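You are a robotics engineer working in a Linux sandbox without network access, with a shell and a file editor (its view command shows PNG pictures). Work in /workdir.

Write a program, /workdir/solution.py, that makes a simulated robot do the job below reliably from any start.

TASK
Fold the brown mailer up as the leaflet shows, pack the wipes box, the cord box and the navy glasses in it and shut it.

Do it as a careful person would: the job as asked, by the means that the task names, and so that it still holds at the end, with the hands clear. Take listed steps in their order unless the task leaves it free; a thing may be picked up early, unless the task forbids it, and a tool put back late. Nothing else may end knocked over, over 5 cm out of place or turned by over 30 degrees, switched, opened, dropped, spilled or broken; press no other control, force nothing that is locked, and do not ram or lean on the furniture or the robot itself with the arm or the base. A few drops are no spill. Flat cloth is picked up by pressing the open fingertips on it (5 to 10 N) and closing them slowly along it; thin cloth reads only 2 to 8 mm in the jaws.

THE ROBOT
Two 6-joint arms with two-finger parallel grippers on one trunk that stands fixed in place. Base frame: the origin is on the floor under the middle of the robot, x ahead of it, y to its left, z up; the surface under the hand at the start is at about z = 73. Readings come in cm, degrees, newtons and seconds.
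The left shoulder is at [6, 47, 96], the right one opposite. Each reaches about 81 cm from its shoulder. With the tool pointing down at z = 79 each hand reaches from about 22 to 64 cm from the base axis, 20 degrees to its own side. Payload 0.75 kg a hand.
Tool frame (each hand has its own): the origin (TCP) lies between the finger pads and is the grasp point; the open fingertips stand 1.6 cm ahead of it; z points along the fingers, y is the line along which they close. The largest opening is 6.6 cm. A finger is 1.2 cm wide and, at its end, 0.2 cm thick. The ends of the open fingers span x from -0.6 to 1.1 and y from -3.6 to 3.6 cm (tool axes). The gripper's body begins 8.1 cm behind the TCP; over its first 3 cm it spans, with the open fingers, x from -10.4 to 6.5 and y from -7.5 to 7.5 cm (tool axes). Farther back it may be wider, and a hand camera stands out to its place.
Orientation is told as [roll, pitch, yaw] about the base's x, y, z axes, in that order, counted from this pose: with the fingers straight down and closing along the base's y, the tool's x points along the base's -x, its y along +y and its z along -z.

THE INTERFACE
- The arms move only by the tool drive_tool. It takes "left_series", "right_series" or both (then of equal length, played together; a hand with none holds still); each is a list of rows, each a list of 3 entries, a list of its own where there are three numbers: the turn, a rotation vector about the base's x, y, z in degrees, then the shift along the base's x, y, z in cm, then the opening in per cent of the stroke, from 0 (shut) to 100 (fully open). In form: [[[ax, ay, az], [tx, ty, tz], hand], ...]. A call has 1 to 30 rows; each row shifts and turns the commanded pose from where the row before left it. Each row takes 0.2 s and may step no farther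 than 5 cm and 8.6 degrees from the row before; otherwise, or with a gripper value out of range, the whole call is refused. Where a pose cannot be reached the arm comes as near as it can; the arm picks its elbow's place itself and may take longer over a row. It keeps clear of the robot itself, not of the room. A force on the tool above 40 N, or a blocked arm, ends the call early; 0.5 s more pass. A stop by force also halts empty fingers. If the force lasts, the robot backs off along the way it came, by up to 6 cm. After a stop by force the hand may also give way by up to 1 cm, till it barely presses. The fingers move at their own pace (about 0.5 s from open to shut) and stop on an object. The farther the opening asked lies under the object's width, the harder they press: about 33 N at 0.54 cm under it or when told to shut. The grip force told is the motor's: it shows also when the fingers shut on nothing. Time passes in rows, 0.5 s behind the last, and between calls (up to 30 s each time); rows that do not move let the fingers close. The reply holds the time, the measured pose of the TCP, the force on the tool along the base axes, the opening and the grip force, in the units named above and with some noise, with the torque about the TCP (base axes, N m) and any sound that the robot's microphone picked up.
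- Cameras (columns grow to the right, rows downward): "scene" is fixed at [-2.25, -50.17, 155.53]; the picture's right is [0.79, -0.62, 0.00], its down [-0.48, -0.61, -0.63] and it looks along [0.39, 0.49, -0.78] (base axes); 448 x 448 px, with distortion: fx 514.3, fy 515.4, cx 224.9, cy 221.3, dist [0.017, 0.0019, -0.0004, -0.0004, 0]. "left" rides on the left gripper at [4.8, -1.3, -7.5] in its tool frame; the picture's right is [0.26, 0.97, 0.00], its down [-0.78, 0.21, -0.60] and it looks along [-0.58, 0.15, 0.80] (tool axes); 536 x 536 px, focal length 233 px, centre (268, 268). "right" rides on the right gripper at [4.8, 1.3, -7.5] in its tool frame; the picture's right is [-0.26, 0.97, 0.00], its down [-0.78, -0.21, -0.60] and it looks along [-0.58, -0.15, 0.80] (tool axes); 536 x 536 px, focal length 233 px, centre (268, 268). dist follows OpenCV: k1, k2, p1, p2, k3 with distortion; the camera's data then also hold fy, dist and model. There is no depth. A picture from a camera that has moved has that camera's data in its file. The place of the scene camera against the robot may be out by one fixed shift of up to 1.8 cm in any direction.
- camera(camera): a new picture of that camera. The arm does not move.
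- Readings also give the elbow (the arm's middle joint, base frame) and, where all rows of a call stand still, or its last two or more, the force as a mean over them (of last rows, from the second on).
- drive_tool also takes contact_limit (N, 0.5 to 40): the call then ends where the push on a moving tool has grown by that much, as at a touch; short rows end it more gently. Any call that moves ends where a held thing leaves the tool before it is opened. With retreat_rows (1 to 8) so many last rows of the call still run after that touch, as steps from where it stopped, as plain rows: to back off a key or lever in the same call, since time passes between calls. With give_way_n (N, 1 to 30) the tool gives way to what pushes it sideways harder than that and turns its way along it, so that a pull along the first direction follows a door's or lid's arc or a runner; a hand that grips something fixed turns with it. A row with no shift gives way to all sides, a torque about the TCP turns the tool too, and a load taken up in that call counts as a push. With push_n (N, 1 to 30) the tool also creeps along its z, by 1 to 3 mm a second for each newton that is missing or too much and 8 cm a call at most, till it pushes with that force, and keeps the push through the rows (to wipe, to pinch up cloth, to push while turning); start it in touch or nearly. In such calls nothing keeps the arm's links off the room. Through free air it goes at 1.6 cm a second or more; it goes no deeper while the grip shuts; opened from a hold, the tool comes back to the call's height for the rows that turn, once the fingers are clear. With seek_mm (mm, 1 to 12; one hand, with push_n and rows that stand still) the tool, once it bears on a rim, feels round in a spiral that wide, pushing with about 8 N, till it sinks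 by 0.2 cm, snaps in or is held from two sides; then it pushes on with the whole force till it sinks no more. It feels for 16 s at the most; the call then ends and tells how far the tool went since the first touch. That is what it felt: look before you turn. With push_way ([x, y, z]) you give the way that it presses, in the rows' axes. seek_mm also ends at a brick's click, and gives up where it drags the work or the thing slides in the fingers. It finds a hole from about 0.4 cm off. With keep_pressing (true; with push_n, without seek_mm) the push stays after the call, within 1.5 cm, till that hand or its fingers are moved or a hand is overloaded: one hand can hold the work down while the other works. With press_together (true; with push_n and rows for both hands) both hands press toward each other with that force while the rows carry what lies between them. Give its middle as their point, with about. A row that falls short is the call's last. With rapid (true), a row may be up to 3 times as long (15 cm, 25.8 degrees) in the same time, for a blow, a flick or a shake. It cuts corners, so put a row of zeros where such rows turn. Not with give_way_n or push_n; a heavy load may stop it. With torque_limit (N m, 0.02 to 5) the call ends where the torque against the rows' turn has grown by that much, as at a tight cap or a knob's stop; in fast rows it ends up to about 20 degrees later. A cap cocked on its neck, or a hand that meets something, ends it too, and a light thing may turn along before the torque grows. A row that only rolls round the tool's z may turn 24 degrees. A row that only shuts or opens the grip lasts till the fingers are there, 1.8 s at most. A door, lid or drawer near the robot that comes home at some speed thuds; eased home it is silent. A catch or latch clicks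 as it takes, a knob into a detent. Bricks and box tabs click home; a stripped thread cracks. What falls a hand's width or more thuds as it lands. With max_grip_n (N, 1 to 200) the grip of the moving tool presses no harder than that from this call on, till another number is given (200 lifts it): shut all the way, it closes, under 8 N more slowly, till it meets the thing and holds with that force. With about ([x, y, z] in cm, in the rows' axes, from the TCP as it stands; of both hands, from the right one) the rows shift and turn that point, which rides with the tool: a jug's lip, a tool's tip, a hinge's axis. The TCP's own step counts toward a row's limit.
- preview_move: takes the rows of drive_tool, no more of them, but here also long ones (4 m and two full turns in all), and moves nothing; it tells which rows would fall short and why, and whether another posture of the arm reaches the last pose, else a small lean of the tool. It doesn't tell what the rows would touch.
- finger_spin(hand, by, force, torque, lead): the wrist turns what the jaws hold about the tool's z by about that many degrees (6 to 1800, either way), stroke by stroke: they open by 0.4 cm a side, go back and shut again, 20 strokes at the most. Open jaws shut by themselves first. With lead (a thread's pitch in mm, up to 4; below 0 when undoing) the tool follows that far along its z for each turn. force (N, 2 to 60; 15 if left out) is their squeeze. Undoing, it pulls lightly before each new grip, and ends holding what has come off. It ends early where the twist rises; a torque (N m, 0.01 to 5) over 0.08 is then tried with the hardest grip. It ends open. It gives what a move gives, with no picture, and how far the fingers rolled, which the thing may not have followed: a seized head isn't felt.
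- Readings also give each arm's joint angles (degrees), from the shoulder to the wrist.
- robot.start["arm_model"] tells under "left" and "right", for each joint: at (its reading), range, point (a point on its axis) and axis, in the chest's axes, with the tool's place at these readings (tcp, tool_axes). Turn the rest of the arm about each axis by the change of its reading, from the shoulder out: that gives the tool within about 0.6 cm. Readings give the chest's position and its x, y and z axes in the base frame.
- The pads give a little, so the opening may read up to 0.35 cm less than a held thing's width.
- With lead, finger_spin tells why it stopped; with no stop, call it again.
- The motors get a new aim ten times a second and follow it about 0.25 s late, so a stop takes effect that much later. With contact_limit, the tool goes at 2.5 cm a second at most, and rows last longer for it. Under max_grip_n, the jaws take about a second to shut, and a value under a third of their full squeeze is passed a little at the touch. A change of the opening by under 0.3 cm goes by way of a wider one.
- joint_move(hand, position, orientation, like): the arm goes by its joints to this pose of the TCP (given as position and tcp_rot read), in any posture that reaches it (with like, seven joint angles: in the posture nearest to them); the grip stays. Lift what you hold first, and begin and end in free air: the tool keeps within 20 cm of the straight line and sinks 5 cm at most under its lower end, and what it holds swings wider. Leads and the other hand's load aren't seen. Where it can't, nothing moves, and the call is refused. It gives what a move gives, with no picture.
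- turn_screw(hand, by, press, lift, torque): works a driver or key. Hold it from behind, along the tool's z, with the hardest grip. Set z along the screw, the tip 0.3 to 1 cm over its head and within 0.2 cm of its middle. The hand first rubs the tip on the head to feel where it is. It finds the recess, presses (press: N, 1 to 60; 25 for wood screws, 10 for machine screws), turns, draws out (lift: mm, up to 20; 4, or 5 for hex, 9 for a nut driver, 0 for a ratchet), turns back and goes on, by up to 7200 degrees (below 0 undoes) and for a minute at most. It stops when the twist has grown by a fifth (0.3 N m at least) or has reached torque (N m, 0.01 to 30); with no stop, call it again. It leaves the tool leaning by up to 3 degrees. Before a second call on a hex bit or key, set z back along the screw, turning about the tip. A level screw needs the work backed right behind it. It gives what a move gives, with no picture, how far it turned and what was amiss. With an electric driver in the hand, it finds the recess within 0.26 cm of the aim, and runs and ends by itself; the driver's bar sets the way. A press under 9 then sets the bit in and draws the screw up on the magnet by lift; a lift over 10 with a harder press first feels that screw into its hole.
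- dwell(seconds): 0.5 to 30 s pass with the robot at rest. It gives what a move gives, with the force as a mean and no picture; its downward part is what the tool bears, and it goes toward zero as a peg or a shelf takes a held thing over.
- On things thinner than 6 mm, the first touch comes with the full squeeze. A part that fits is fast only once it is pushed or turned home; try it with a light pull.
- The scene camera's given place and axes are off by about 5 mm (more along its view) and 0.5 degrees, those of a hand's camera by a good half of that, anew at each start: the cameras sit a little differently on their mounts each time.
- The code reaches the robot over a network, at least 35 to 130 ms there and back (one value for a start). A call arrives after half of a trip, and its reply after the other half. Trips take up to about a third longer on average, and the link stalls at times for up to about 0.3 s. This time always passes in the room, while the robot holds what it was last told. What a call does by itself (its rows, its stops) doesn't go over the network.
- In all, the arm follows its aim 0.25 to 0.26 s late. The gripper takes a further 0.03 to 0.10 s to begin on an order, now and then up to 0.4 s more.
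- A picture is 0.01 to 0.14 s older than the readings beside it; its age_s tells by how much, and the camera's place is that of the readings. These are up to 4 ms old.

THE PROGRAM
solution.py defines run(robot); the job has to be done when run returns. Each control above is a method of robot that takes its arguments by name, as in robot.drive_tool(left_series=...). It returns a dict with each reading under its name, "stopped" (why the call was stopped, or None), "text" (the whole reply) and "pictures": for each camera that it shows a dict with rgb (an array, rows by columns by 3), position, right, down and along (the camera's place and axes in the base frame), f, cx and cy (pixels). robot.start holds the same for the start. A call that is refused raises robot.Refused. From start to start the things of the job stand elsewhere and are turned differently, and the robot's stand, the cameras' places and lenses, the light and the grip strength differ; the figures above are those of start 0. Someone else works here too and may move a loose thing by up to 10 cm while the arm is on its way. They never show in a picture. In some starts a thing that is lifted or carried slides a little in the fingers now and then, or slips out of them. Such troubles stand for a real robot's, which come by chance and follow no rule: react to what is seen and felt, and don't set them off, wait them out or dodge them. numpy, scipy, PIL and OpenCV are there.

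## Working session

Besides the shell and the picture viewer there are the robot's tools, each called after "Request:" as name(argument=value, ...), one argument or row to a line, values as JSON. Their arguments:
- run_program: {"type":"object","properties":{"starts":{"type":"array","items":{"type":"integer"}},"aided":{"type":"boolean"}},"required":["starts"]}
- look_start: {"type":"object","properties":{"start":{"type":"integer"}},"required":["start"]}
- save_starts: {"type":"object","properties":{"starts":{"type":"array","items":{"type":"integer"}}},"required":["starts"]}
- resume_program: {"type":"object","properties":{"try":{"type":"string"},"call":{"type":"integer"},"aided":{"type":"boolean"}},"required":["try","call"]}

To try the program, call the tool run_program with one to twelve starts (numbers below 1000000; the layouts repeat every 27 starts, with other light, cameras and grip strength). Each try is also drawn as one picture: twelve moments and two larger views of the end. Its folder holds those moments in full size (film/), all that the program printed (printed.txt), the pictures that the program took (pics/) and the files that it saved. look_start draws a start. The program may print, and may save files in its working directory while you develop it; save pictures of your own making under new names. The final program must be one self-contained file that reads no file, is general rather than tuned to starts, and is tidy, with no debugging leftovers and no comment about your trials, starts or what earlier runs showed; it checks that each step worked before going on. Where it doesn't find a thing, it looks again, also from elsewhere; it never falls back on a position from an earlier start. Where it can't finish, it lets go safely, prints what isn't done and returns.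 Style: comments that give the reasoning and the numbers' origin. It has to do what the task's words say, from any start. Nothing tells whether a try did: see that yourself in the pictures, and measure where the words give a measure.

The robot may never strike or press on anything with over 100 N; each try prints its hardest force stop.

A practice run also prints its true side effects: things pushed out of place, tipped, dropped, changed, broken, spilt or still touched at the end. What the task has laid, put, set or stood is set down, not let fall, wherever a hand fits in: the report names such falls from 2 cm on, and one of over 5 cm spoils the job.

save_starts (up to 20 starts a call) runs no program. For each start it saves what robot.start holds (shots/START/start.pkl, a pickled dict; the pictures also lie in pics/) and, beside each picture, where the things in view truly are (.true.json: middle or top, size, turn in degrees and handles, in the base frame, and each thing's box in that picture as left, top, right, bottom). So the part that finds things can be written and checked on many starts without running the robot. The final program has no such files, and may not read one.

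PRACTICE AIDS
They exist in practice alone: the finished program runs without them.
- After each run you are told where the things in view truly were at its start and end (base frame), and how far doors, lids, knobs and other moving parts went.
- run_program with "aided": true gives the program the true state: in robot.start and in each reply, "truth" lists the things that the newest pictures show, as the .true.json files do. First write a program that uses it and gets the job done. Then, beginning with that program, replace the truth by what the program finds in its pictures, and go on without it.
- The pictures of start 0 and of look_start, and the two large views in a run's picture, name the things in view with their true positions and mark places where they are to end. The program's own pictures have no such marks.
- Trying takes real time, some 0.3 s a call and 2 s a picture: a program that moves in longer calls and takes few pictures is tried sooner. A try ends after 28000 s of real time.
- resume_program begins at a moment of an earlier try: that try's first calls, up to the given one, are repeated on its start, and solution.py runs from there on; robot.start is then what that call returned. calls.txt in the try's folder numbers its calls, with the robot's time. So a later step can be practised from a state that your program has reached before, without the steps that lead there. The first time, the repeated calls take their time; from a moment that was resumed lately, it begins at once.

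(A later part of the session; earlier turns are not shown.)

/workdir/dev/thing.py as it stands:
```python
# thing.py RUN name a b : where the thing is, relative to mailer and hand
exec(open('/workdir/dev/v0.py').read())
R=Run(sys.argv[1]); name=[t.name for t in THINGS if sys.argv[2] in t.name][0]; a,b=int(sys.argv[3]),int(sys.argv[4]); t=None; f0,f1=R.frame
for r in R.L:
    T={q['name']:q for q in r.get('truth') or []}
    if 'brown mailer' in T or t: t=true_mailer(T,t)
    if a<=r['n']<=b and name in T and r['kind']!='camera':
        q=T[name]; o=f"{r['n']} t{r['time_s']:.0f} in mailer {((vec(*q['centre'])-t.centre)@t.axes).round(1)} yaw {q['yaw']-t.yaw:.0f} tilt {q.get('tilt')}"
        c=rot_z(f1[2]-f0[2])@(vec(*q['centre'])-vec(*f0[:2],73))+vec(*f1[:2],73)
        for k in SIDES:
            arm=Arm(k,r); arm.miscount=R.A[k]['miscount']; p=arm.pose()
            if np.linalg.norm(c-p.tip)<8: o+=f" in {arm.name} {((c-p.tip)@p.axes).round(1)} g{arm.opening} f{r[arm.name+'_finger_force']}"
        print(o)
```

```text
truly, parts that move: brown mailer right inner wall turns from 90 (shut) to 0 (open) degrees: -0 at the start, -0 to 109.2 on the way, 86.9 at the end; brown mailer right front ear turns from 90 (shut) to 0 (open) degrees: -0 at the start, -75.3 to 172 on the way, 89.4 at the end; navy glasses right temple turns from 88 (shut) to 0 (open) degrees: 87.6 at the start, 87.4 to 87.7 on the way, 87.6 at the end; brown mailer right wall top turns from 90 (shut) to 0 (open) degrees: -0 at the start, -1 to 98.6 on the way, 92.4 at the end; navy glasses left temple turns from 85 (shut) to 0 (open) degrees: 85 at the start, 84.5 to 85 on the way, 85 at the end; brown mailer right outer wall turns from 90 (shut) to 0 (open) degrees: -0 at the start, -0.3 to 90.4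 on the way, 89.6 at the end; brown mailer left back ear turns from 90 (shut) to 0 (open) degrees: 0 at the start, -76.1 to 159 on the way, 89.5 at the end; brown mailer left wall top turns from 90 (shut) to 0 (open) degrees: -0 at the start, -1.1 to 98.6 on the way, 94.2 at the end
END 1272s real 1999s; pack('wipes box',) 1 shut_lid(-1,) 1

start 38: the program ran to its end; ended at 1038 s after 507 calls; force stops 1, the hardest at 42 N; side effects: none; picture: runs/076_start38/film.png
truly, at the start (base frame, cm): brown mailer middle [33.2, -4.8, 73.1], turned -96.0 degrees; wipes box middle [50.6, -30.5, 73.8], turned 26.0 degrees; brown mailer inside top [33.6, -4.8, 73.3], turned -96.0 degrees; cord box middle [65.1, 10.6, 73.8], turned 89.0 degrees; navy glasses middle [34.5, -35.0, 74.3], turned 31.0 degrees; brown mailer left front ear middle [26.3, 7.8, 73.1], turned to -0.0 degrees (shut 90.0, open 0.0); brown mailer left outer wall middle [34.6, 8.2, 73.1], turned to -0.0 degrees (shut 90.0, open 0.0); brown mailer front wall middle [25.0, -3.9, 73.1], turned to -0.0 degrees (shut 90.0, open 0.0); brown mailer left wall top middle [34.9, 11.6, 73.1], turned to -0.0 degrees (shut 90.0, open 0.0); navy glasses right temple middle [33.6, -34.5, 73.8], turned to 87.6 degrees (shut 88.0, open 0.0); navy glasses left temple middle [34.4, -34.0, 73.2], turned to 85.0 degrees (shut 85.0, open 0.0); brown mailer left inner wall middle [35.3, 15.0, 73.1], turned to -0.0 degrees (shut 90.0, open 0.0); brown mailer left back ear middle [42.6, 6.1, 73.1], turned to 0.0 degrees (shut 90.0, open 0.0); brown mailer back wall middle [41.5, -5.6, 73.1], turned to -0.0 degrees (shut 90.0, open 0.0); brown mailer right inner wall middle [31.2, -24.6, 73.1],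 turned to -0.0 degrees (shut 90.0, open 0.0); brown mailer right back ear middle [40.1, -17.3, 73.1], turned to 0.0 degrees (shut 90.0, open 0.0)
truly, at the end (base frame, cm): brown mailer middle [37.2, 1.0, 73.2], turned -78.0 degrees; wipes box middle [38.2, -2.2, 74.1], turned -168.0 degrees; brown mailer inside top [37.6, 1.1, 73.3], turned -78.0 degrees; cord box middle [65.7, 10.8, 73.8], turned 88.0 degrees; navy glasses middle [34.5, -35.0, 74.3], turned 31.0 degrees; brown mailer left lid wing middle [41.8, 13.3, 84.2], turned to 1.4 degrees (shut 90.0, open 0.0); brown mailer right lid wing middle [46.4, -8.3, 84.1], turned to 0.0 degrees (shut 90.0, open 0.0); brown mailer tuck flap middle [46.8, 3.1, 91.4], turned to -0.8 degrees (shut 90.0, open 0.0); brown mailer right wall top middle [39.2, -8.3, 79.4], turned to 94.9 degrees (shut 90.0, open 0.0); brown mailer lid middle [44.1, 2.5, 84.1], turned to -18.4 degrees (shut 90.0, open 0.0); brown mailer right outer wall middle [39.3, -8.6, 76.3], turned to 89.6 degrees (shut 90.0, open 0.0); brown mailer right front ear middle [36.2, -8.9, 76.3], turned to 89.4 degrees (shut 90.0, open 0.0); brown mailer right inner wall middle [39.1, -7.9, 76.3], turned to 84.5 degrees (shut 90.0, open 0.0); brown mailer right back ear middle [42.1, -7.6, 76.2], turned to 89.4 degrees (shut 90.0, open 0.0); brown mailer left back ear middle [38.2, 11.0, 76.2], turned to 89.4 degrees (shut 90.0, open 0.0); brown mailer left wall top middle [35.3, 10.4, 79.4], turned to 93.9 degrees (shut 90.0, open 0.0)
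truly, parts that move: brown mailer left front ear turns from 90 (shut) to 0 (open) degrees: -0 at the start, -74.3 to 172 on the way, 89.4 at the end; brown mailer left outer wall turns from 90 (shut) to 0 (open) degrees: -0 at the start, -0.1 to 90.3 on the way, 89.6 at the end; brown mailer front wall turns from 90 (shut) to 0 (open) degrees: -0 at the start, -0 to 160.1 on the way, 86.5 at the end; brown mailer left wall top turns from 90 (shut) to 0 (open) degrees: -0 at the start, -0.7 to 98.5 on the way, 93.9 at the end; navy glasses right temple turns from 88 (shut) to 0 (open) degrees: 87.6 at the start, 87.6 to 87.6 on the way, 87.6 at the end; navy glasses left temple turns from 85 (shut) to 0 (open) degrees: 85 at the start, 85 to 85 on the way, 85 at the end; brown mailer left inner wall turns from 90 (shut) to 0 (open) degrees: -0 at the start, -0.1 to 108.7 on the way, 85.5 at the end; brown mailer left back ear turns from 90 (shut) to 0 (open) degrees: 0 at the start, -76.3 to 161.1 on the way, 89.4 at the end
ABORT the step 'pack' failed 4 times 1038s real 1650s; ! raise_side(-1,) 1 pack('cord box',) 1 pack('cord box',) 2 pack('cord box',) 3

start 29: the program ran to its end; ended at 1183 s after 557 calls; force stops 0; side effects: none; picture: runs/076_start29/film.png
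truly, at the start (base frame, cm): brown mailer middle [30.1, 3.9, 73.1], turned -81.0 degrees; wipes box middle [48.2, -18.4, 73.8], turned -102.0 degrees; brown mailer inside top [30.5, 4.0, 73.3], turned -81.0 degrees; cord box middle [51.4, 30.1, 73.8], turned -49.0 degrees; navy glasses middle [32.1, -28.5, 74.3], turned 28.0 degrees; brown mailer left back ear middle [36.2, 16.8, 73.1], turned to 0.0 degrees (shut 90.0, open 0.0); brown mailer left lid wing middle [44.5, 17.4, 73.1], turned to 0.0 degrees (shut 90.0, open 0.0); brown mailer back wall middle [38.3, 5.3, 73.1], turned to -0.0 degrees (shut 90.0, open 0.0); brown mailer left outer wall middle [28.0, 16.7, 73.1], turned to -0.0 degrees (shut 90.0, open 0.0); brown mailer lid middle [46.3, 6.6, 73.1], turned to -0.0 degrees (shut 90.0, open 0.0); brown mailer left wall top middle [27.4, 20.2, 73.1], turned to -0.0 degrees (shut 90.0, open 0.0); brown mailer left inner wall middle [26.9, 23.5, 73.1], turned to -0.0 degrees (shut 90.0, open 0.0); brown mailer tuck flap middle [54.0, 7.8, 73.1], turned to -0.0 degrees (shut 90.0, open 0.0); brown mailer left front ear middle [20.1, 14.2, 73.1], turned to -0.0 degrees (shut 90.0, open 0.0); brown mailer front wall middle [21.9, 2.6, 73.1], turned to 0.0 degrees (shut 90.0, open 0.0); brown mailer right lid wing middle [48.0, -4.3, 73.1], turned to 0.0 degrees (shut 90.0, open 0.0)
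truly, at the end (base frame, cm): brown mailer right wall top middle [40.4, -5.5, 79.5], turned to 87.0 degrees (shut 90.0, open 0.0); brown mailer left wall top middle [40.8, 13.5, 79.4], turned to 94.8 degrees (shut 90.0, open 0.0); brown mailer right outer wall middle [40.4, -5.8, 76.3], turned to 89.6 degrees (shut 90.0, open 0.0); brown mailer right lid wing middle [40.6, -4.2, 77.0], turned to 103.0 degrees (shut 90.0, open 0.0); brown mailer right inner wall middle [40.4, -5.1, 76.4], turned to 92.3 degrees (shut 90.0, open 0.0); brown mailer left outer wall middle [40.8, 13.9, 76.3], turned to 89.6 degrees (shut 90.0, open 0.0); brown mailer left lid wing middle [40.9, 12.5, 76.9], turned to 96.3 degrees (shut 90.0, open 0.0); brown mailer left inner wall middle [40.8, 13.1, 76.3], turned to 84.5 degrees (shut 90.0, open 0.0); brown mailer lid middle [40.6, 4.0, 79.2], turned to 91.4 degrees (shut 90.0, open 0.0); brown mailer back wall middle [45.7, 3.9, 76.3], turned to 91.2 degrees (shut 90.0, open 0.0); brown mailer front wall middle [35.4, 4.1, 76.3], turned to 89.1 degrees (shut 90.0, open 0.0); brown mailer tuck flap middle [35.7, 4.1, 76.2], turned to 88.2 degrees (shut 90.0, open 0.0); sun stick middle [26.3, -41.5, 74.2], turned -94.0 degrees; orange sunglasses middle [34.6, -44.9, 73.9], turned -87.0 degrees; blue tray middle [49.5, -45.0, 74.7], turned -90.0 degrees; leaflet middle [76.9, 8.2, 86.3], turned -90.0 degrees
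truly, parts that move: brown mailer left back ear turns from 90 (shut) to 0 (open) degrees: 0 at the start, -73.5 to 157.3 on the way, 89.5 at the end; brown mailer left lid wing turns from 90 (shut) to 0 (open) degrees: 0 at the start, 0 to 172 on the way, 96.3 at the end; brown mailer back wall turns from 90 (shut) to 0 (open) degrees: -0 at the start, -0 to 161.5 on the way, 91.2 at the end; brown mailer left outer wall turns from 90 (shut) to 0 (open) degrees: -0 at the start, -0.1 to 90.2 on the way, 89.6 at the end; brown mailer lid turns from 90 (shut) to 0 (open) degrees: -0 at the start, -46.4 to 91.5 on the way, 91.4 at the end; brown mailer left wall top turns from 90 (shut) to 0 (open) degrees: -0 at the start, -0.1 to 98.4 on the way, 94.8 at the end; brown mailer left inner wall turns from 90 (shut) to 0 (open) degrees: -0 at the start, -0.1 to 108.5 on the way, 84.5 at the end; brown mailer tuck flap turns from 90 (shut) to 0 (open) degrees: -0 at the start, -1 to 115.8 on the way, 88.2 at the end
END 1183s real 1874s;

start 32: the program ran to its end; ended at 1177 s after 576 calls; force stops 0; side effects: none; picture: runs/076_start32/film.png
truly, at the start (base frame, cm): brown mailer middle [33.8, 1.3, 73.1], turned -87.0 degrees; wipes box middle [56.7, -19.9, 73.8], turned 136.0 degrees; brown mailer inside top [34.2, 1.4, 73.3], turned -87.0 degrees; cord box middle [57.9, 21.3, 73.8], turned 0.0 degrees; navy glasses middle [33.9, -26.8, 74.3], turned -11.0 degrees; navy glasses right temple middle [33.5, -25.9, 73.8], turned to 87.6 degrees (shut 88.0, open 0.0); navy glasses left temple middle [34.5, -26.0, 73.2], turned to 85.0 degrees (shut 85.0, open 0.0); brown mailer right inner wall middle [34.9, -18.5, 73.1], turned to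 -0.0 degrees (shut 90.0, open 0.0); brown mailer right wall top middle [34.7, -15.1, 73.1], turned to -0.0 degrees (shut 90.0, open 0.0); brown mailer front wall middle [25.5, 0.9, 73.1], turned to -0.0 degrees (shut 90.0, open 0.0); brown mailer left front ear middle [25.0, 12.6, 73.1], turned to -0.0 degrees (shut 90.0, open 0.0); brown mailer right outer wall middle [34.5, -11.6, 73.1], turned to -0.0 degrees (shut 90.0, open 0.0); brown mailer left outer wall middle [33.1, 14.3, 73.1], turned to -0.0 degrees (shut 90.0, open 0.0); brown mailer left wall top middle [32.9, 17.8, 73.1], turned to -0.0 degrees (shut 90.0, open 0.0); brown mailer right back ear middle [42.6, -10.0, 73.1], turned to 0.0 degrees (shut 90.0, open 0.0); brown mailer right front ear middle [26.3, -10.8, 73.1], turned to -0.0 degrees (shut 90.0, open 0.0)
truly, at the end (base frame, cm): brown mailer right wall top middle [37.7, -9.6, 79.4], turned to 93.1 degrees (shut 90.0, open 0.0); brown mailer left wall top middle [39.3, 9.4, 79.4], turned to 94.9 degrees (shut 90.0, open 0.0); brown mailer right outer wall middle [37.6, -9.9, 76.3], turned to 89.6 degrees (shut 90.0, open 0.0); brown mailer right lid wing middle [37.9, -8.3, 77.0], turned to 103.1 degrees (shut 90.0, open 0.0); brown mailer right inner wall middle [37.7, -9.2, 76.3], turned to 86.3 degrees (shut 90.0, open 0.0); brown mailer left outer wall middle [39.4, 9.7, 76.3], turned to 89.6 degrees (shut 90.0, open 0.0); brown mailer left lid wing middle [39.4, 8.3, 76.9], turned to 96.0 degrees (shut 90.0, open 0.0); brown mailer left inner wall middle [39.3, 9.0, 76.3], turned to 84.5 degrees (shut 90.0, open 0.0); brown mailer lid middle [38.5, -0.1, 79.2], turned to 91.4 degrees (shut 90.0, open 0.0); brown mailer back wall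 middle [43.6, -0.6, 76.3], turned to 91.2 degrees (shut 90.0, open 0.0); brown mailer tuck flap middle [33.6, 0.3, 76.2], turned to 88.1 degrees (shut 90.0, open 0.0); brown mailer front wall middle [33.2, 0.3, 76.3], turned to 87.0 degrees (shut 90.0, open 0.0); sun stick middle [31.3, -41.5, 74.2], turned -94.0 degrees; orange sunglasses middle [39.6, -44.9, 73.9], turned -87.0 degrees; blue tray middle [54.5, -45.0, 74.7], turned -90.0 degrees; strap tin middle [31.3, -51.5, 74.0], turned -90.0 degrees
truly, parts that move: navy glasses right temple turns from 88 (shut) to 0 (open) degrees: 87.6 at the start, 87.3 to 87.7 on the way, 87.6 at the end; navy glasses left temple turns from 85 (shut) to 0 (open) degrees: 85 at the start, 84.3 to 85 on the way, 85 at the end; brown mailer right inner wall turns from 90 (shut) to 0 (open) degrees: -0 at the start, -0.1 to 109.3 on the way, 86.3 at the end; brown mailer right wall top turns from 90 (shut) to 0 (open) degrees: -0 at the start, -0.2 to 98.7 on the way, 93.1 at the end; brown mailer front wall turns from 90 (shut) to 0 (open) degrees: -0 at the start, -0 to 160.2 on the way, 87 at the end; brown mailer left front ear turns from 90 (shut) to 0 (open) degrees: -0 at the start, -74.8 to 172 on the way, 89.4 at the end; brown mailer right outer wall turns from 90 (shut) to 0 (open) degrees: -0 at the start, -0.1 to 90 on the way, 89.6 at the end; brown mailer left outer wall turns from 90 (shut) to 0 (open) degrees: -0 at the start, -0.6 to 90.5 on the way, 89.6 at the end
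END 1177s real 1937s;

start 35: the program ran to its end; ended at 1124 s after 538 calls; force stops 0; side effects: none; picture: runs/076_start35/film.png
truly, at the start (base frame, cm): brown mailer middle [30.4, -3.4, 73.1], turned -73.0 degrees; wipes box middle [55.4, -19.9, 73.8], turned 40.0 degrees; brown mailer inside top [30.7, -3.3, 73.3], turned -73.0 degrees; cord box middle [46.8, 27.8, 73.8], turned 165.0 degrees; navy glasses middle [40.0, -29.7, 74.3], turned 19.0 degrees; navy glasses right temple middle [39.2, -29.0, 73.8], turned to 87.6 degrees (shut 88.0, open 0.0); brown mailer left back ear middle [34.7, 10.2, 73.1], turned to 0.0 degrees (shut 90.0, open 0.0); navy glasses left temple middle [40.1, -28.7, 73.2], turned to 85.0 degrees (shut 85.0, open 0.0); brown mailer right inner wall middle [36.2, -22.4, 73.1], turned to -0.0 degrees (shut 90.0, open 0.0); brown mailer right wall top middle [35.2, -19.2, 73.1], turned to -0.0 degrees (shut 90.0, open 0.0); brown mailer left outer wall middle [26.6, 9.0, 73.1], turned to -0.0 degrees (shut 90.0, open 0.0); brown mailer left wall top middle [25.5, 12.4, 73.1], turned to -0.0 degrees (shut 90.0, open 0.0); brown mailer left lid wing middle [42.9, 11.9, 73.1], turned to 0.0 degrees (shut 90.0, open 0.0); brown mailer right outer wall middle [34.2, -15.8, 73.1], turned to -0.0 degrees (shut 90.0, open 0.0); brown mailer left inner wall middle [24.6, 15.6, 73.1], turned to -0.0 degrees (shut 90.0, open 0.0); brown mailer back wall middle [38.3, -1.0, 73.1], turned to -0.0 degrees (shut 90.0, open 0.0)
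truly, at the end (base frame, cm): brown mailer right wall top middle [38.9, -6.8, 79.4], turned to 94.2 degrees (shut 90.0, open 0.0); brown mailer left wall top middle [39.3, 12.2, 79.4], turned to 94.8 degrees (shut 90.0, open 0.0); brown mailer right outer wall middle [38.8, -7.1, 76.3], turned to 89.6 degrees (shut 90.0, open 0.0); brown mailer right lid wing middle [39.0, -5.5, 77.0], turned to 103.0 degrees (shut 90.0, open 0.0); brown mailer left outer wall middle [39.3, 12.6, 76.3], turned to 89.6 degrees (shut 90.0, open 0.0); brown mailer right inner wall middle [38.9, -6.4, 76.3], turned to 85.1 degrees (shut 90.0, open 0.0); brown mailer left lid wing middle [39.4, 11.2, 76.9], turned to 96.1 degrees (shut 90.0, open 0.0); brown mailer right front ear middle [35.7, -6.7, 76.3], turned to 89.5 degrees (shut 90.0, open 0.0); brown mailer left inner wall middle [39.3, 11.9, 76.3], turned to 84.5 degrees (shut 90.0, open 0.0); brown mailer left front ear middle [36.2, 12.3, 76.3], turned to 89.5 degrees (shut 90.0, open 0.0); brown mailer lid middle [39.1, 2.7, 79.2], turned to 91.4 degrees (shut 90.0, open 0.0); brown mailer back wall middle [44.2, 2.6, 76.3], turned to 91.2 degrees (shut 90.0, open 0.0); brown mailer tuck flap middle [34.2, 2.8, 76.2], turned to 88.0 degrees (shut 90.0, open 0.0); brown mailer front wall middle [33.7, 2.9, 76.3], turned to 85.0 degrees (shut 90.0, open 0.0); sun stick middle [26.3, -46.5, 74.2], turned -94.0 degrees; leaflet middle [74.1, 0.7, 86.3], turned -96.0 degrees
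truly, parts that move: navy glasses right temple turns from 88 (shut) to 0 (open) degrees: 87.6 at the start, 87.4 to 87.7 on the way, 87.7 at the end; brown mailer left back ear turns from 90 (shut) to 0 (open) degrees: 0 at the start, -74 to 165 on the way, 89.5 at the end; navy glasses left temple turns from 85 (shut) to 0 (open) degrees: 85 at the start, 84.5 to 85 on the way, 85 at the end; brown mailer right inner wall turns from 90 (shut) to 0 (open) degrees: -0 at the start, -0 to 109.8 on the way, 85.1 at the end; brown mailer right wall top turns from 90 (shut) to 0 (open) degrees: -0 at the start, -1.4 to 98.7 on the way, 94.2 at the end; brown mailer left outer wall turns from 90 (shut) to 0 (open) degrees: -0 at the start, -0.1 to 90 on the way, 89.6 at the end; brown mailer left wall top turns from 90 (shut) to 0 (open) degrees: -0 at the start, -0 to 98 on the way, 94.8 at the end; brown mailer left lid wing turns from 90 (shut) to 0 (open) degrees: 0 at the start, 0 to 172 on the way, 96.1 at the end
END 1124s real 1854s;

start 36: the program ran to its end; ended at 1228 s after 564 calls; force stops 1, the hardest at 43 N; side effects: order box flap is still touched; navy glasses was let fall 3 cm into its place; picture: runs/076_start36/film.png
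truly, at the start (base frame, cm): brown mailer middle [33.6, 11.9, 73.1], turned -87.0 degrees; wipes box middle [62.7, -22.3, 73.8], turned 90.0 degrees; brown mailer inside top [34.0, 11.9, 73.3], turned -87.0 degrees; cord box middle [46.2, 36.0, 73.8], turned -56.0 degrees; navy glasses middle [46.8, -15.2, 74.3], turned 19.0 degrees; brown mailer left back ear middle [41.1, 24.1, 73.1], turned to 0.0 degrees (shut 90.0, open 0.0); brown mailer left wall top middle [32.7, 28.3, 73.1], turned to -0.0 degrees (shut 90.0, open 0.0); brown mailer left inner wall middle [32.5, 31.7, 73.1], turned to -0.0 degrees (shut 90.0, open 0.0); brown mailer left outer wall middle [32.9, 24.9, 73.1], turned to -0.0 degrees (shut 90.0, open 0.0); brown mailer left lid wing middle [49.4, 23.8, 73.1], turned to 0.0 degrees (shut 90.0, open 0.0); brown mailer right inner wall middle [34.7, -8.0, 73.1], turned to -0.0 degrees (shut 90.0, open 0.0); brown mailer right front ear middle [26.1, -0.3, 73.1], turned to -0.0 degrees (shut 90.0, open 0.0); brown mailer right wall top middle [34.5, -4.6, 73.1], turned to -0.0 degrees (shut 90.0, open 0.0); brown mailer right outer wall middle [34.3, -1.1, 73.1], turned to -0.0 degrees (shut 90.0, open 0.0); brown mailer left front ear middle [24.8, 23.2, 73.1], turned to -0.0 degrees (shut 90.0, open 0.0); brown mailer back wall middle [41.9, 12.3, 73.1], turned to -0.0 degrees (shut 90.0, open 0.0)
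truly, at the end (base frame, cm): brown mailer middle [31.7, 24.9, 73.2], turned -102.0 degrees; wipes box middle [31.9, 20.0, 74.1], turned -12.0 degrees; brown mailer inside top [32.1, 24.8, 73.3], turned -102.0 degrees; cord box middle [33.7, 28.0, 74.1], turned 168.0 degrees; navy glasses middle [28.0, 7.4, 74.3], turned 98.0 degrees; brown mailer tuck flap middle [36.7, 23.8, 92.2], turned to 0.4 degrees (shut 90.0, open 0.0); brown mailer lid middle [36.7, 23.8, 84.4], turned to -1.5 degrees (shut 90.0, open 0.0); brown mailer left lid wing middle [39.2, 34.5, 84.4], turned to -6.2 degrees (shut 90.0, open 0.0); brown mailer left wall top middle [33.7, 34.2, 79.4], turned to 93.2 degrees (shut 90.0, open 0.0); brown mailer right lid wing middle [34.4, 13.0, 84.4], turned to -1.3 degrees (shut 90.0, open 0.0); brown mailer back wall middle [36.7, 23.8, 76.3], turned to 91.0 degrees (shut 90.0, open 0.0); brown mailer left inner wall middle [33.6, 33.8, 76.4], turned to 86.1 degrees (shut 90.0, open 0.0); brown mailer left outer wall middle [33.8, 34.5, 76.3], turned to 89.6 degrees (shut 90.0, open 0.0); brown mailer front wall middle [26.7, 25.9, 76.3], turned to 90.4 degrees (shut 90.0, open 0.0); brown mailer right wall top middle [29.7, 15.6, 79.4], turned to 92.9 degrees (shut 90.0, open 0.0); brown mailer right inner wall middle [29.8, 15.9, 76.4], turned to 86.4 degrees (shut 90.0, open 0.0)
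truly, parts that move: brown mailer left back ear turns from 90 (shut) to 0 (open) degrees: 0 at the start, -75.1 to 158.6 on the way, 89.5 at the end; brown mailer left wall top turns from 90 (shut) to 0 (open) degrees: -0 at the start, -0 to 98.9 on the way, 93.2 at the end; brown mailer left inner wall turns from 90 (shut) to 0 (open) degrees: -0 at the start, -0.1 to 109.4 on the way, 86.1 at the end; brown mailer left outer wall turns from 90 (shut) to 0 (open) degrees: -0 at the start, -0.1 to 90.4 on the way, 89.6 at the end; brown mailer left lid wing turns from 90 (shut) to 0 (open) degrees: 0 at the start, -15.9 to 9.3 on the way, -6.2 at the end; brown mailer right inner wall turns from 90 (shut) to 0 (open) degrees: -0 at the start, -0 to 109.9 on the way, 86.4 at the end; brown mailer right front ear turns from 90 (shut) to 0 (open) degrees: -0 at the start, -75.1 to 172 on the way, 89.5 at the end; brown mailer right wall top turns from 90 (shut) to 0 (open) degrees: -0 at the start, -1.1 to 98.9 on the way, 92.9 at the end
ABORT the step 'pack' failed 4 times 1228s real 2013s; pack('wipes box',) 1 ! pack('navy glasses',) 1 halted ! pack('navy glasses',) 2 ! pack('navy glasses',) 3 !

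start 39: the program ran to its end; ended at 1227 s after 581 calls; force stops 0; side effects: none; picture: runs/076_start39/film.png
truly, at the start (base frame, cm): brown mailer middle [35.4, 0.9, 73.1], turned -66.0 degrees; wipes box middle [52.1, -28.9, 73.8], turned -30.0 degrees; brown mailer inside top [35.7, 1.0, 73.3], turned -66.0 degrees; cord box middle [53.8, 25.6, 73.8], turned 99.0 degrees; navy glasses middle [31.9, -32.9, 74.3], turned 4.0 degrees; brown mailer left back ear middle [38.1, 14.9, 73.1], turned to 0.0 degrees (shut 90.0, open 0.0); brown mailer left lid wing middle [45.9, 17.6, 73.1], turned to 0.0 degrees (shut 90.0, open 0.0); brown mailer left outer wall middle [30.1, 12.8, 73.1], turned to -0.0 degrees (shut 90.0, open 0.0); brown mailer back wall middle [43.0, 4.2, 73.1], turned to -0.0 degrees (shut 90.0, open 0.0); brown mailer left wall top middle [28.7, 15.9, 73.1], turned to -0.0 degrees (shut 90.0, open 0.0); brown mailer lid middle [50.4, 7.5, 73.1], turned to -0.0 degrees (shut 90.0, open 0.0); brown mailer left inner wall middle [27.3, 19.0, 73.1], turned to -0.0 degrees (shut 90.0, open 0.0); brown mailer right inner wall middle [43.4, -17.3, 73.1], turned to -0.0 degrees (shut 90.0, open 0.0); brown mailer right wall top middle [42.0, -14.2, 73.1], turned to -0.0 degrees (shut 90.0, open 0.0); brown mailer right front ear middle [32.6, -13.2, 73.1], turned to -0.0 degrees (shut 90.0, open 0.0); brown mailer right outer wall middle [40.6, -11.0, 73.1], turned to -0.0 degrees (shut 90.0, open 0.0)
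truly, at the end (base frame, cm): brown mailer right wall top middle [39.4, -9.9, 79.4], turned to 93.3 degrees (shut 90.0, open 0.0); brown mailer left wall top middle [38.6, 9.1, 79.4], turned to 93.6 degrees (shut 90.0, open 0.0); brown mailer right outer wall middle [39.4, -10.2, 76.3], turned to 89.6 degrees (shut 90.0, open 0.0); brown mailer right lid wing middle [39.4, -8.6, 77.0], turned to 103.0 degrees (shut 90.0, open 0.0); brown mailer left outer wall middle [38.6, 9.4, 76.3], turned to 89.6 degrees (shut 90.0, open 0.0); brown mailer right inner wall middle [39.3, -9.5, 76.3], turned to 86.0 degrees (shut 90.0, open 0.0); brown mailer left lid wing middle [38.8, 8.1, 76.9], turned to 95.5 degrees (shut 90.0, open 0.0); brown mailer right front ear middle [36.2, -10.0, 76.4], turned to 89.4 degrees (shut 90.0, open 0.0); brown mailer left inner wall middle [38.6, 8.7, 76.3], turned to 85.7 degrees (shut 90.0, open 0.0); brown mailer left front ear middle [35.4, 9.0, 76.4], turned to 89.4 degrees (shut 90.0, open 0.0); brown mailer lid middle [39.0, -0.4, 79.2], turned to 91.4 degrees (shut 90.0, open 0.0); brown mailer back wall middle [44.1, -0.2, 76.3], turned to 91.2 degrees (shut 90.0, open 0.0); brown mailer tuck flap middle [34.1, -0.6, 76.2], turned to 88.0 degrees (shut 90.0, open 0.0); brown mailer front wall middle [33.5, -0.6, 76.3], turned to 84.7 degrees (shut 90.0, open 0.0); sun stick middle [26.3, -46.5, 74.2], turned -94.0 degrees; orange sunglasses middle [34.6, -49.9, 73.9], turned -87.0 degrees
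truly, parts that move: brown mailer left back ear turns from 90 (shut) to 0 (open) degrees: 0 at the start, -76.4 to 161.9 on the way, 89.5 at the end; brown mailer left lid wing turns from 90 (shut) to 0 (open) degrees: 0 at the start, -0.7 to 172 on the way, 95.5 at the end; brown mailer left outer wall turns from 90 (shut) to 0 (open) degrees: -0 at the start, -0.1 to 90.1 on the way, 89.6 at the end; brown mailer back wall turns from 90 (shut) to 0 (open) degrees: -0 at the start, -0 to 162.2 on the way, 91.2 at the end; brown mailer left wall top turns from 90 (shut) to 0 (open) degrees: -0 at the start, -1 to 98.3 on the way, 93.6 at the end; brown mailer lid turns from 90 (shut) to 0 (open) degrees: -0 at the start, -47.5 to 91.5 on the way, 91.4 at the end; brown mailer left inner wall turns from 90 (shut) to 0 (open) degrees: -0 at the start, -0 to 109.1 on the way, 85.7 at the end; brown mailer right inner wall turns from 90 (shut) to 0 (open) degrees: -0 at the start, -0.1 to 110.2 on the way, 86 at the end
END 1226s real 1942s; ! pack('cord box',) 1 ! pack('navy glasses',) 1

start 41: the program ran to its end; ended at 1149 s after 552 calls; force stops 0; side effects: none; picture: runs/076_start41/film.png
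truly, at the start (base frame, cm): brown mailer middle [31.8, 2.4, 73.1], turned -88.0 degrees; wipes box middle [54.3, -18.6, 73.8], turned -115.0 degrees; brown mailer inside top [32.2, 2.4, 73.3], turned -88.0 degrees; cord box middle [45.7, 23.5, 73.8], turned 151.0 degrees; navy glasses middle [41.8, -28.7, 74.3], turned -3.0 degrees; brown mailer left back ear middle [39.6, 14.4, 73.1], turned to 0.0 degrees (shut 90.0, open 0.0); brown mailer right inner wall middle [32.4, -17.5, 73.1], turned to -0.0 degrees (shut 90.0, open 0.0); brown mailer left outer wall middle [31.4, 15.4, 73.1], turned to -0.0 degrees (shut 90.0, open 0.0); brown mailer left wall top middle [31.3, 18.8, 73.1], turned to -0.0 degrees (shut 90.0, open 0.0); brown mailer right wall top middle [32.3, -14.1, 73.1], turned to -0.0 degrees (shut 90.0, open 0.0); navy glasses right temple middle [41.4, -27.8, 73.8], turned to 87.6 degrees (shut 88.0, open 0.0); brown mailer left lid wing middle [47.9, 13.9, 73.1], turned to 0.0 degrees (shut 90.0, open 0.0); brown mailer left inner wall middle [31.2, 22.2, 73.1], turned to -0.0 degrees (shut 90.0, open 0.0); navy glasses left temple middle [42.3, -27.9, 73.2], turned to 85.0 degrees (shut 85.0, open 0.0); brown mailer right outer wall middle [32.2, -10.6, 73.1], turned to -0.0 degrees (shut 90.0, open 0.0); brown mailer right back ear middle [40.3, -9.1, 73.1], turned to 0.0 degrees (shut 90.0, open 0.0)
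truly, at the end (base frame, cm): brown mailer left wall top middle [40.0, 12.1, 79.4], turned to 94.9 degrees (shut 90.0, open 0.0); brown mailer right wall top middle [40.3, -6.9, 79.4], turned to 94.2 degrees (shut 90.0, open 0.0); brown mailer left outer wall middle [40.0, 12.4, 76.3], turned to 89.6 degrees (shut 90.0, open 0.0); brown mailer left lid wing middle [40.2, 11.0, 76.9], turned to 97.0 degrees (shut 90.0, open 0.0); brown mailer right outer wall middle [40.3, -7.3, 76.3], turned to 89.6 degrees (shut 90.0, open 0.0); brown mailer left inner wall middle [40.0, 11.7, 76.3], turned to 84.4 degrees (shut 90.0, open 0.0); brown mailer left front ear middle [36.9, 12.1, 76.3], turned to 89.5 degrees (shut 90.0, open 0.0); brown mailer right lid wing middle [40.4, -5.6, 77.0], turned to 103.0 degrees (shut 90.0, open 0.0); brown mailer right inner wall middle [40.3, -6.5, 76.3], turned to 85.1 degrees (shut 90.0, open 0.0); brown mailer right front ear middle [37.2, -7.0, 76.3], turned to 89.4 degrees (shut 90.0, open 0.0); brown mailer lid middle [40.2, 2.6, 79.2], turned to 91.4 degrees (shut 90.0, open 0.0); brown mailer back wall middle [45.2, 2.7, 76.3], turned to 91.2 degrees (shut 90.0, open 0.0); brown mailer tuck flap middle [35.3, 2.5, 76.2], turned to 88.0 degrees (shut 90.0, open 0.0); brown mailer front wall middle [34.7, 2.5, 76.3], turned to 85.2 degrees (shut 90.0, open 0.0); sun stick middle [31.3, -41.5, 74.2], turned -94.0 degrees; orange sunglasses middle [39.6, -44.9, 73.9], turned -87.0 degrees
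truly, parts that move: brown mailer left back ear turns from 90 (shut) to 0 (open) degrees: 0 at the start, -71 to 161 on the way, 89.5 at the end; brown mailer right inner wall turns from 90 (shut) to 0 (open) degrees: -0 at the start, -0 to 110.7 on the way, 85.1 at the end; brown mailer left outer wall turns from 90 (shut) to 0 (open) degrees: -0 at the start, -0.1 to 90.1 on the way, 89.6 at the end; brown mailer left wall top turns from 90 (shut) to 0 (open) degrees: -0 at the start, -0.8 to 99.1 on the way, 94.9 at the end; brown mailer right wall top turns from 90 (shut) to 0 (open) degrees: -0 at the start, -1 to 98.9 on the way, 94.2 at the end; navy glasses right temple turns from 88 (shut) to 0 (open) degrees: 87.6 at the start, 87.4 to 87.6 on the way, 87.6 at the end; brown mailer left lid wing turns from 90 (shut) to 0 (open) degrees: 0 at the start, 0 to 172 on the way, 97 at the end; brown mailer left inner wall turns from 90 (shut) to 0 (open) degrees: -0 at the start, -0.1 to 109.3 on the way, 84.4 at the end
END 1149s real 1922s;
```

```bash
cd /workdir; cp -r src out/src_076; ./r 76_38 "pack('cord box',) 0" 14 200; ./r 76_38 "raise_side(-1,) 0" 8 200; echo; ./r 76_36 "pack('navy glasses',) 0" 26 210; python3 dev/thing.py 76_36 glasses 480 520 | head -14
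```

```text
424 == pack('cord box',) 0 t850 |
  426 cord box at [64.8  9.4] 90 err [ 0.07 -0.06] 2
  428 cord box at [64.8  9.4] 84 err [ 0.07 -0.06] -4
428 aside Place(foot=([57., 14., 73.]), yaw=84): |
  434 cord box at [64.8  9.4] 90 err [ 0.07 -0.16] 2
434 == pack('cord box',) 1 t877 | M(37.1,0.9,12.9)
440 look fit0.86 err(-0.0,0.1,-0) tL-5 iL+5 iR+4: |
  442 cord box at [64.8  9.6] 84 err [0.07 0.04] -4
  444 cord box at [64.8  9.4] 90 err [ 0.07 -0.16] 2
444 aside Place(foot=([58., 14., 73.]), yaw=90): |
  450 cord box at [65.2  9.6] 90 err [0.17 0.05] 3
450 == pack('cord box',) 2 t912 |
454 dragged: l p[1.7 8.6 7.2] e[-0. -0.1 -0.1] F[-6 2 11] g0.0 r p[-2.7 -8.2 7.1] e[-0.5 0.5 -0.2] F[3 1 5] g0.0 | M(37.7,0.7,8.0)
461 look fit0.85 err(0.0,0.2,-0) tL-4 iL+4 tR-5 iR+5: |
326 == raise_side(-1,) 0 t666 |
  # 332 ['stopped in row 4 (right hand): the force on the tool passed its limit at 42 N (the readings are from after the stop); the commanded pose is now the measured one']
332 !! an arm was stopped t677 l p[-0.2 2.9 0.3] e[0. 0. 0.] F[-1 3 7] g0.0 r p[-0.4 -20.5 2. ] e[0. 0. 0.] F[3 5 1] g6.54 |
342 look fit0.86 err(0.0,0.1,0) tL-4 iL+5: |
342 == raise_side(-1,) 1 t690 |
345 held: l p[-0.1 3.2 0.3] e[0. -0. -0.] F[-1 4 23] g0.0 |
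347 look fit0.83 err(0.0,0.2,-0) tL-4 iL+5: |
353 64: r p[-0.3 -10.9 11.1] e[0.2 -0.5 -0.4] F[-1 -1 -1] g6.6 | oR=60 tR=8 iR=24

459 == pack('navy glasses',) 0 t926 |
  462 navy glasses at [ 52.  -19.2] 50 err [-0.12 -0.21] -0
464 hover True [0.2 0.2]: |
  464 navy glasses at [ 52.2 -19. ] 50 err [ 0.08 -0.01] -0
466 hover True [-0.2 -0.2]: |
  466 navy glasses at [ 52.2 -19. ] 50 err [ 0.08 -0.01] -0
469 grip: r p[11.6 -22.5 0.9] e[0.2 -0.1 -0. ] F[-2 -1 1] g4.54 |
473 look fit0.60 err(1.7,-1.0,-0) l-34 tL-5 iL+5 tR-5 iR+5: | M(32.1,16.1,-21.8) wR=-3 tilt24
  # 476 ['right hand out of reach, approached as far as the arm can: row 2 (row 2: joint 2 at its end (1 is at the shoulder); short by 2.1 cm and 2.0 degrees)']
476 !! an arm was stopped t974 l p[4.3 5.3 21.4] e[-0.3 0.2 0.1] F[0 0 -1] g6.6 r p[0.1 -8.2 7.1] e[0. 0. 0.] F[0 -2 0] g4.53 | M(30.3,25.7,-27.8) l=-23 wR=-0 tilt25
487 look fit0.51 err(0.1,-0.0,1) b+6 l-21 tL-5 iL+5 tR-5 iR+5: | M(29.3,25.5,-29.6) l=-17 tilt8
487 == pack('navy glasses',) 1 t996 | tilt8
  # 490 ["right hand out of reach, approached as far as the arm can: row 5 (row 5: the arm would meet the robot's body; short by 0.4 cm and 0.0 degrees)"]
490 !! halted t1032 l p[-1.5 8.9 7.3] e[-7.6 9.2 -0. ] F[0 -2 13] g0.0 r p[-1. -8.7 7.1] e[0. 0. 0.] F[0 1 11] g0.0 | M(25.8,26.6,-14.5)
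490 !! an arm was stopped t1032 l p[-1.5 8.9 7.3] e[-7.6 9.2 -0. ] F[0 -2 13] g0.0 r p[-1. -8.7 7.1] e[0. 0. 0.] F[0 1 11] g0.0 |
  route risk 8 left
500 look fit0.70 err(-0.4,0.4,2) l-13 tL-4 iL+5 tR-5 iR+5: | M(26.1,24.3,-21.0) l=-14 wL=-2 tilt2
500 == pack('navy glasses',) 2 t1046 | tilt2
505 dragged: l p[15. -10.2 6.3] e[-0.3 0.1 -1. ] F[-2 1 2] g0.0 r p[22.2 -28.4 5.6] e[1.1 -1.2 -1.7] F[1 1 0] g0.0 | M(32.8,19.8,-24.8) l=-21 tilt27
512 look fit0.60 err(0.1,0.2,-0) tL-4 iL+4 iR+4: | M(34.7,19.5,-19.9)
515 dragged: l p[5.2 -8.3 7.1] e[-0.1 0.1 -0.2] F[-3 4 11] g0.0 r p[12.4 -26.6 5.3] e[1.1 -1.3 -2. ] F[2 2 -2] g0.0 | M(36.2,0.9,-9.1)
522 look fit0.87 err(-0.0,0.0,-0) iL+4: | M(37.8,-0.1,1.0)
528 look fit0.86 err(-0.0,0.0,0) iL+4: |
  531 navy glasses at [ 52.4 -19.6] 50 err [-0.13 -0.02] -1
533 hover True [0.2 0. ]: |
  533 navy glasses at [ 52.6 -19.6] 50 err [ 0.07 -0.02] -1
480 t988 in mailer [ 41.3 -29.6   1.3] yaw 79 tilt 5 in right [-3.4  0.3 -1.2] g5.97 f0.1
481 t989 in mailer [ 41.3 -29.6   1.3] yaw 79 tilt 5 in right [-3.6  0.4  3.5] g5.97 f0.0
482 t993 in mailer [ 41.4 -29.5   1.3] yaw 79 tilt 5
485 t996 in mailer [ 42.5 -27.6   1.3] yaw 81 tilt 5
488 t1030 in mailer [ 37.  -37.6   1.3] yaw 65 tilt 5
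489 t1030 in mailer [ 37.1 -37.9   1.3] yaw 65 tilt 5
490 t1032 in mailer [ 37.5 -38.1   1.3] yaw 66 tilt 5
491 t1034 in mailer [ 37.2 -38.4   1.3] yaw 65 tilt 5
492 t1035 in mailer [ 37.1 -38.5   1.3] yaw 65 tilt 5
493 t1037 in mailer [ 37.1 -38.5   1.3] yaw 65 tilt 5
494 t1038 in mailer [ 37.2 -37.4   1.3] yaw 65 tilt 5
495 t1042 in mailer [ 39.9 -33.4   1.3] yaw 70 tilt 5
498 t1046 in mailer [ 40.4 -31.5   1.3] yaw 72 tilt 5
501 t1067 in mailer [ 39.9 -32.7   1.3] yaw 71 tilt 5
```

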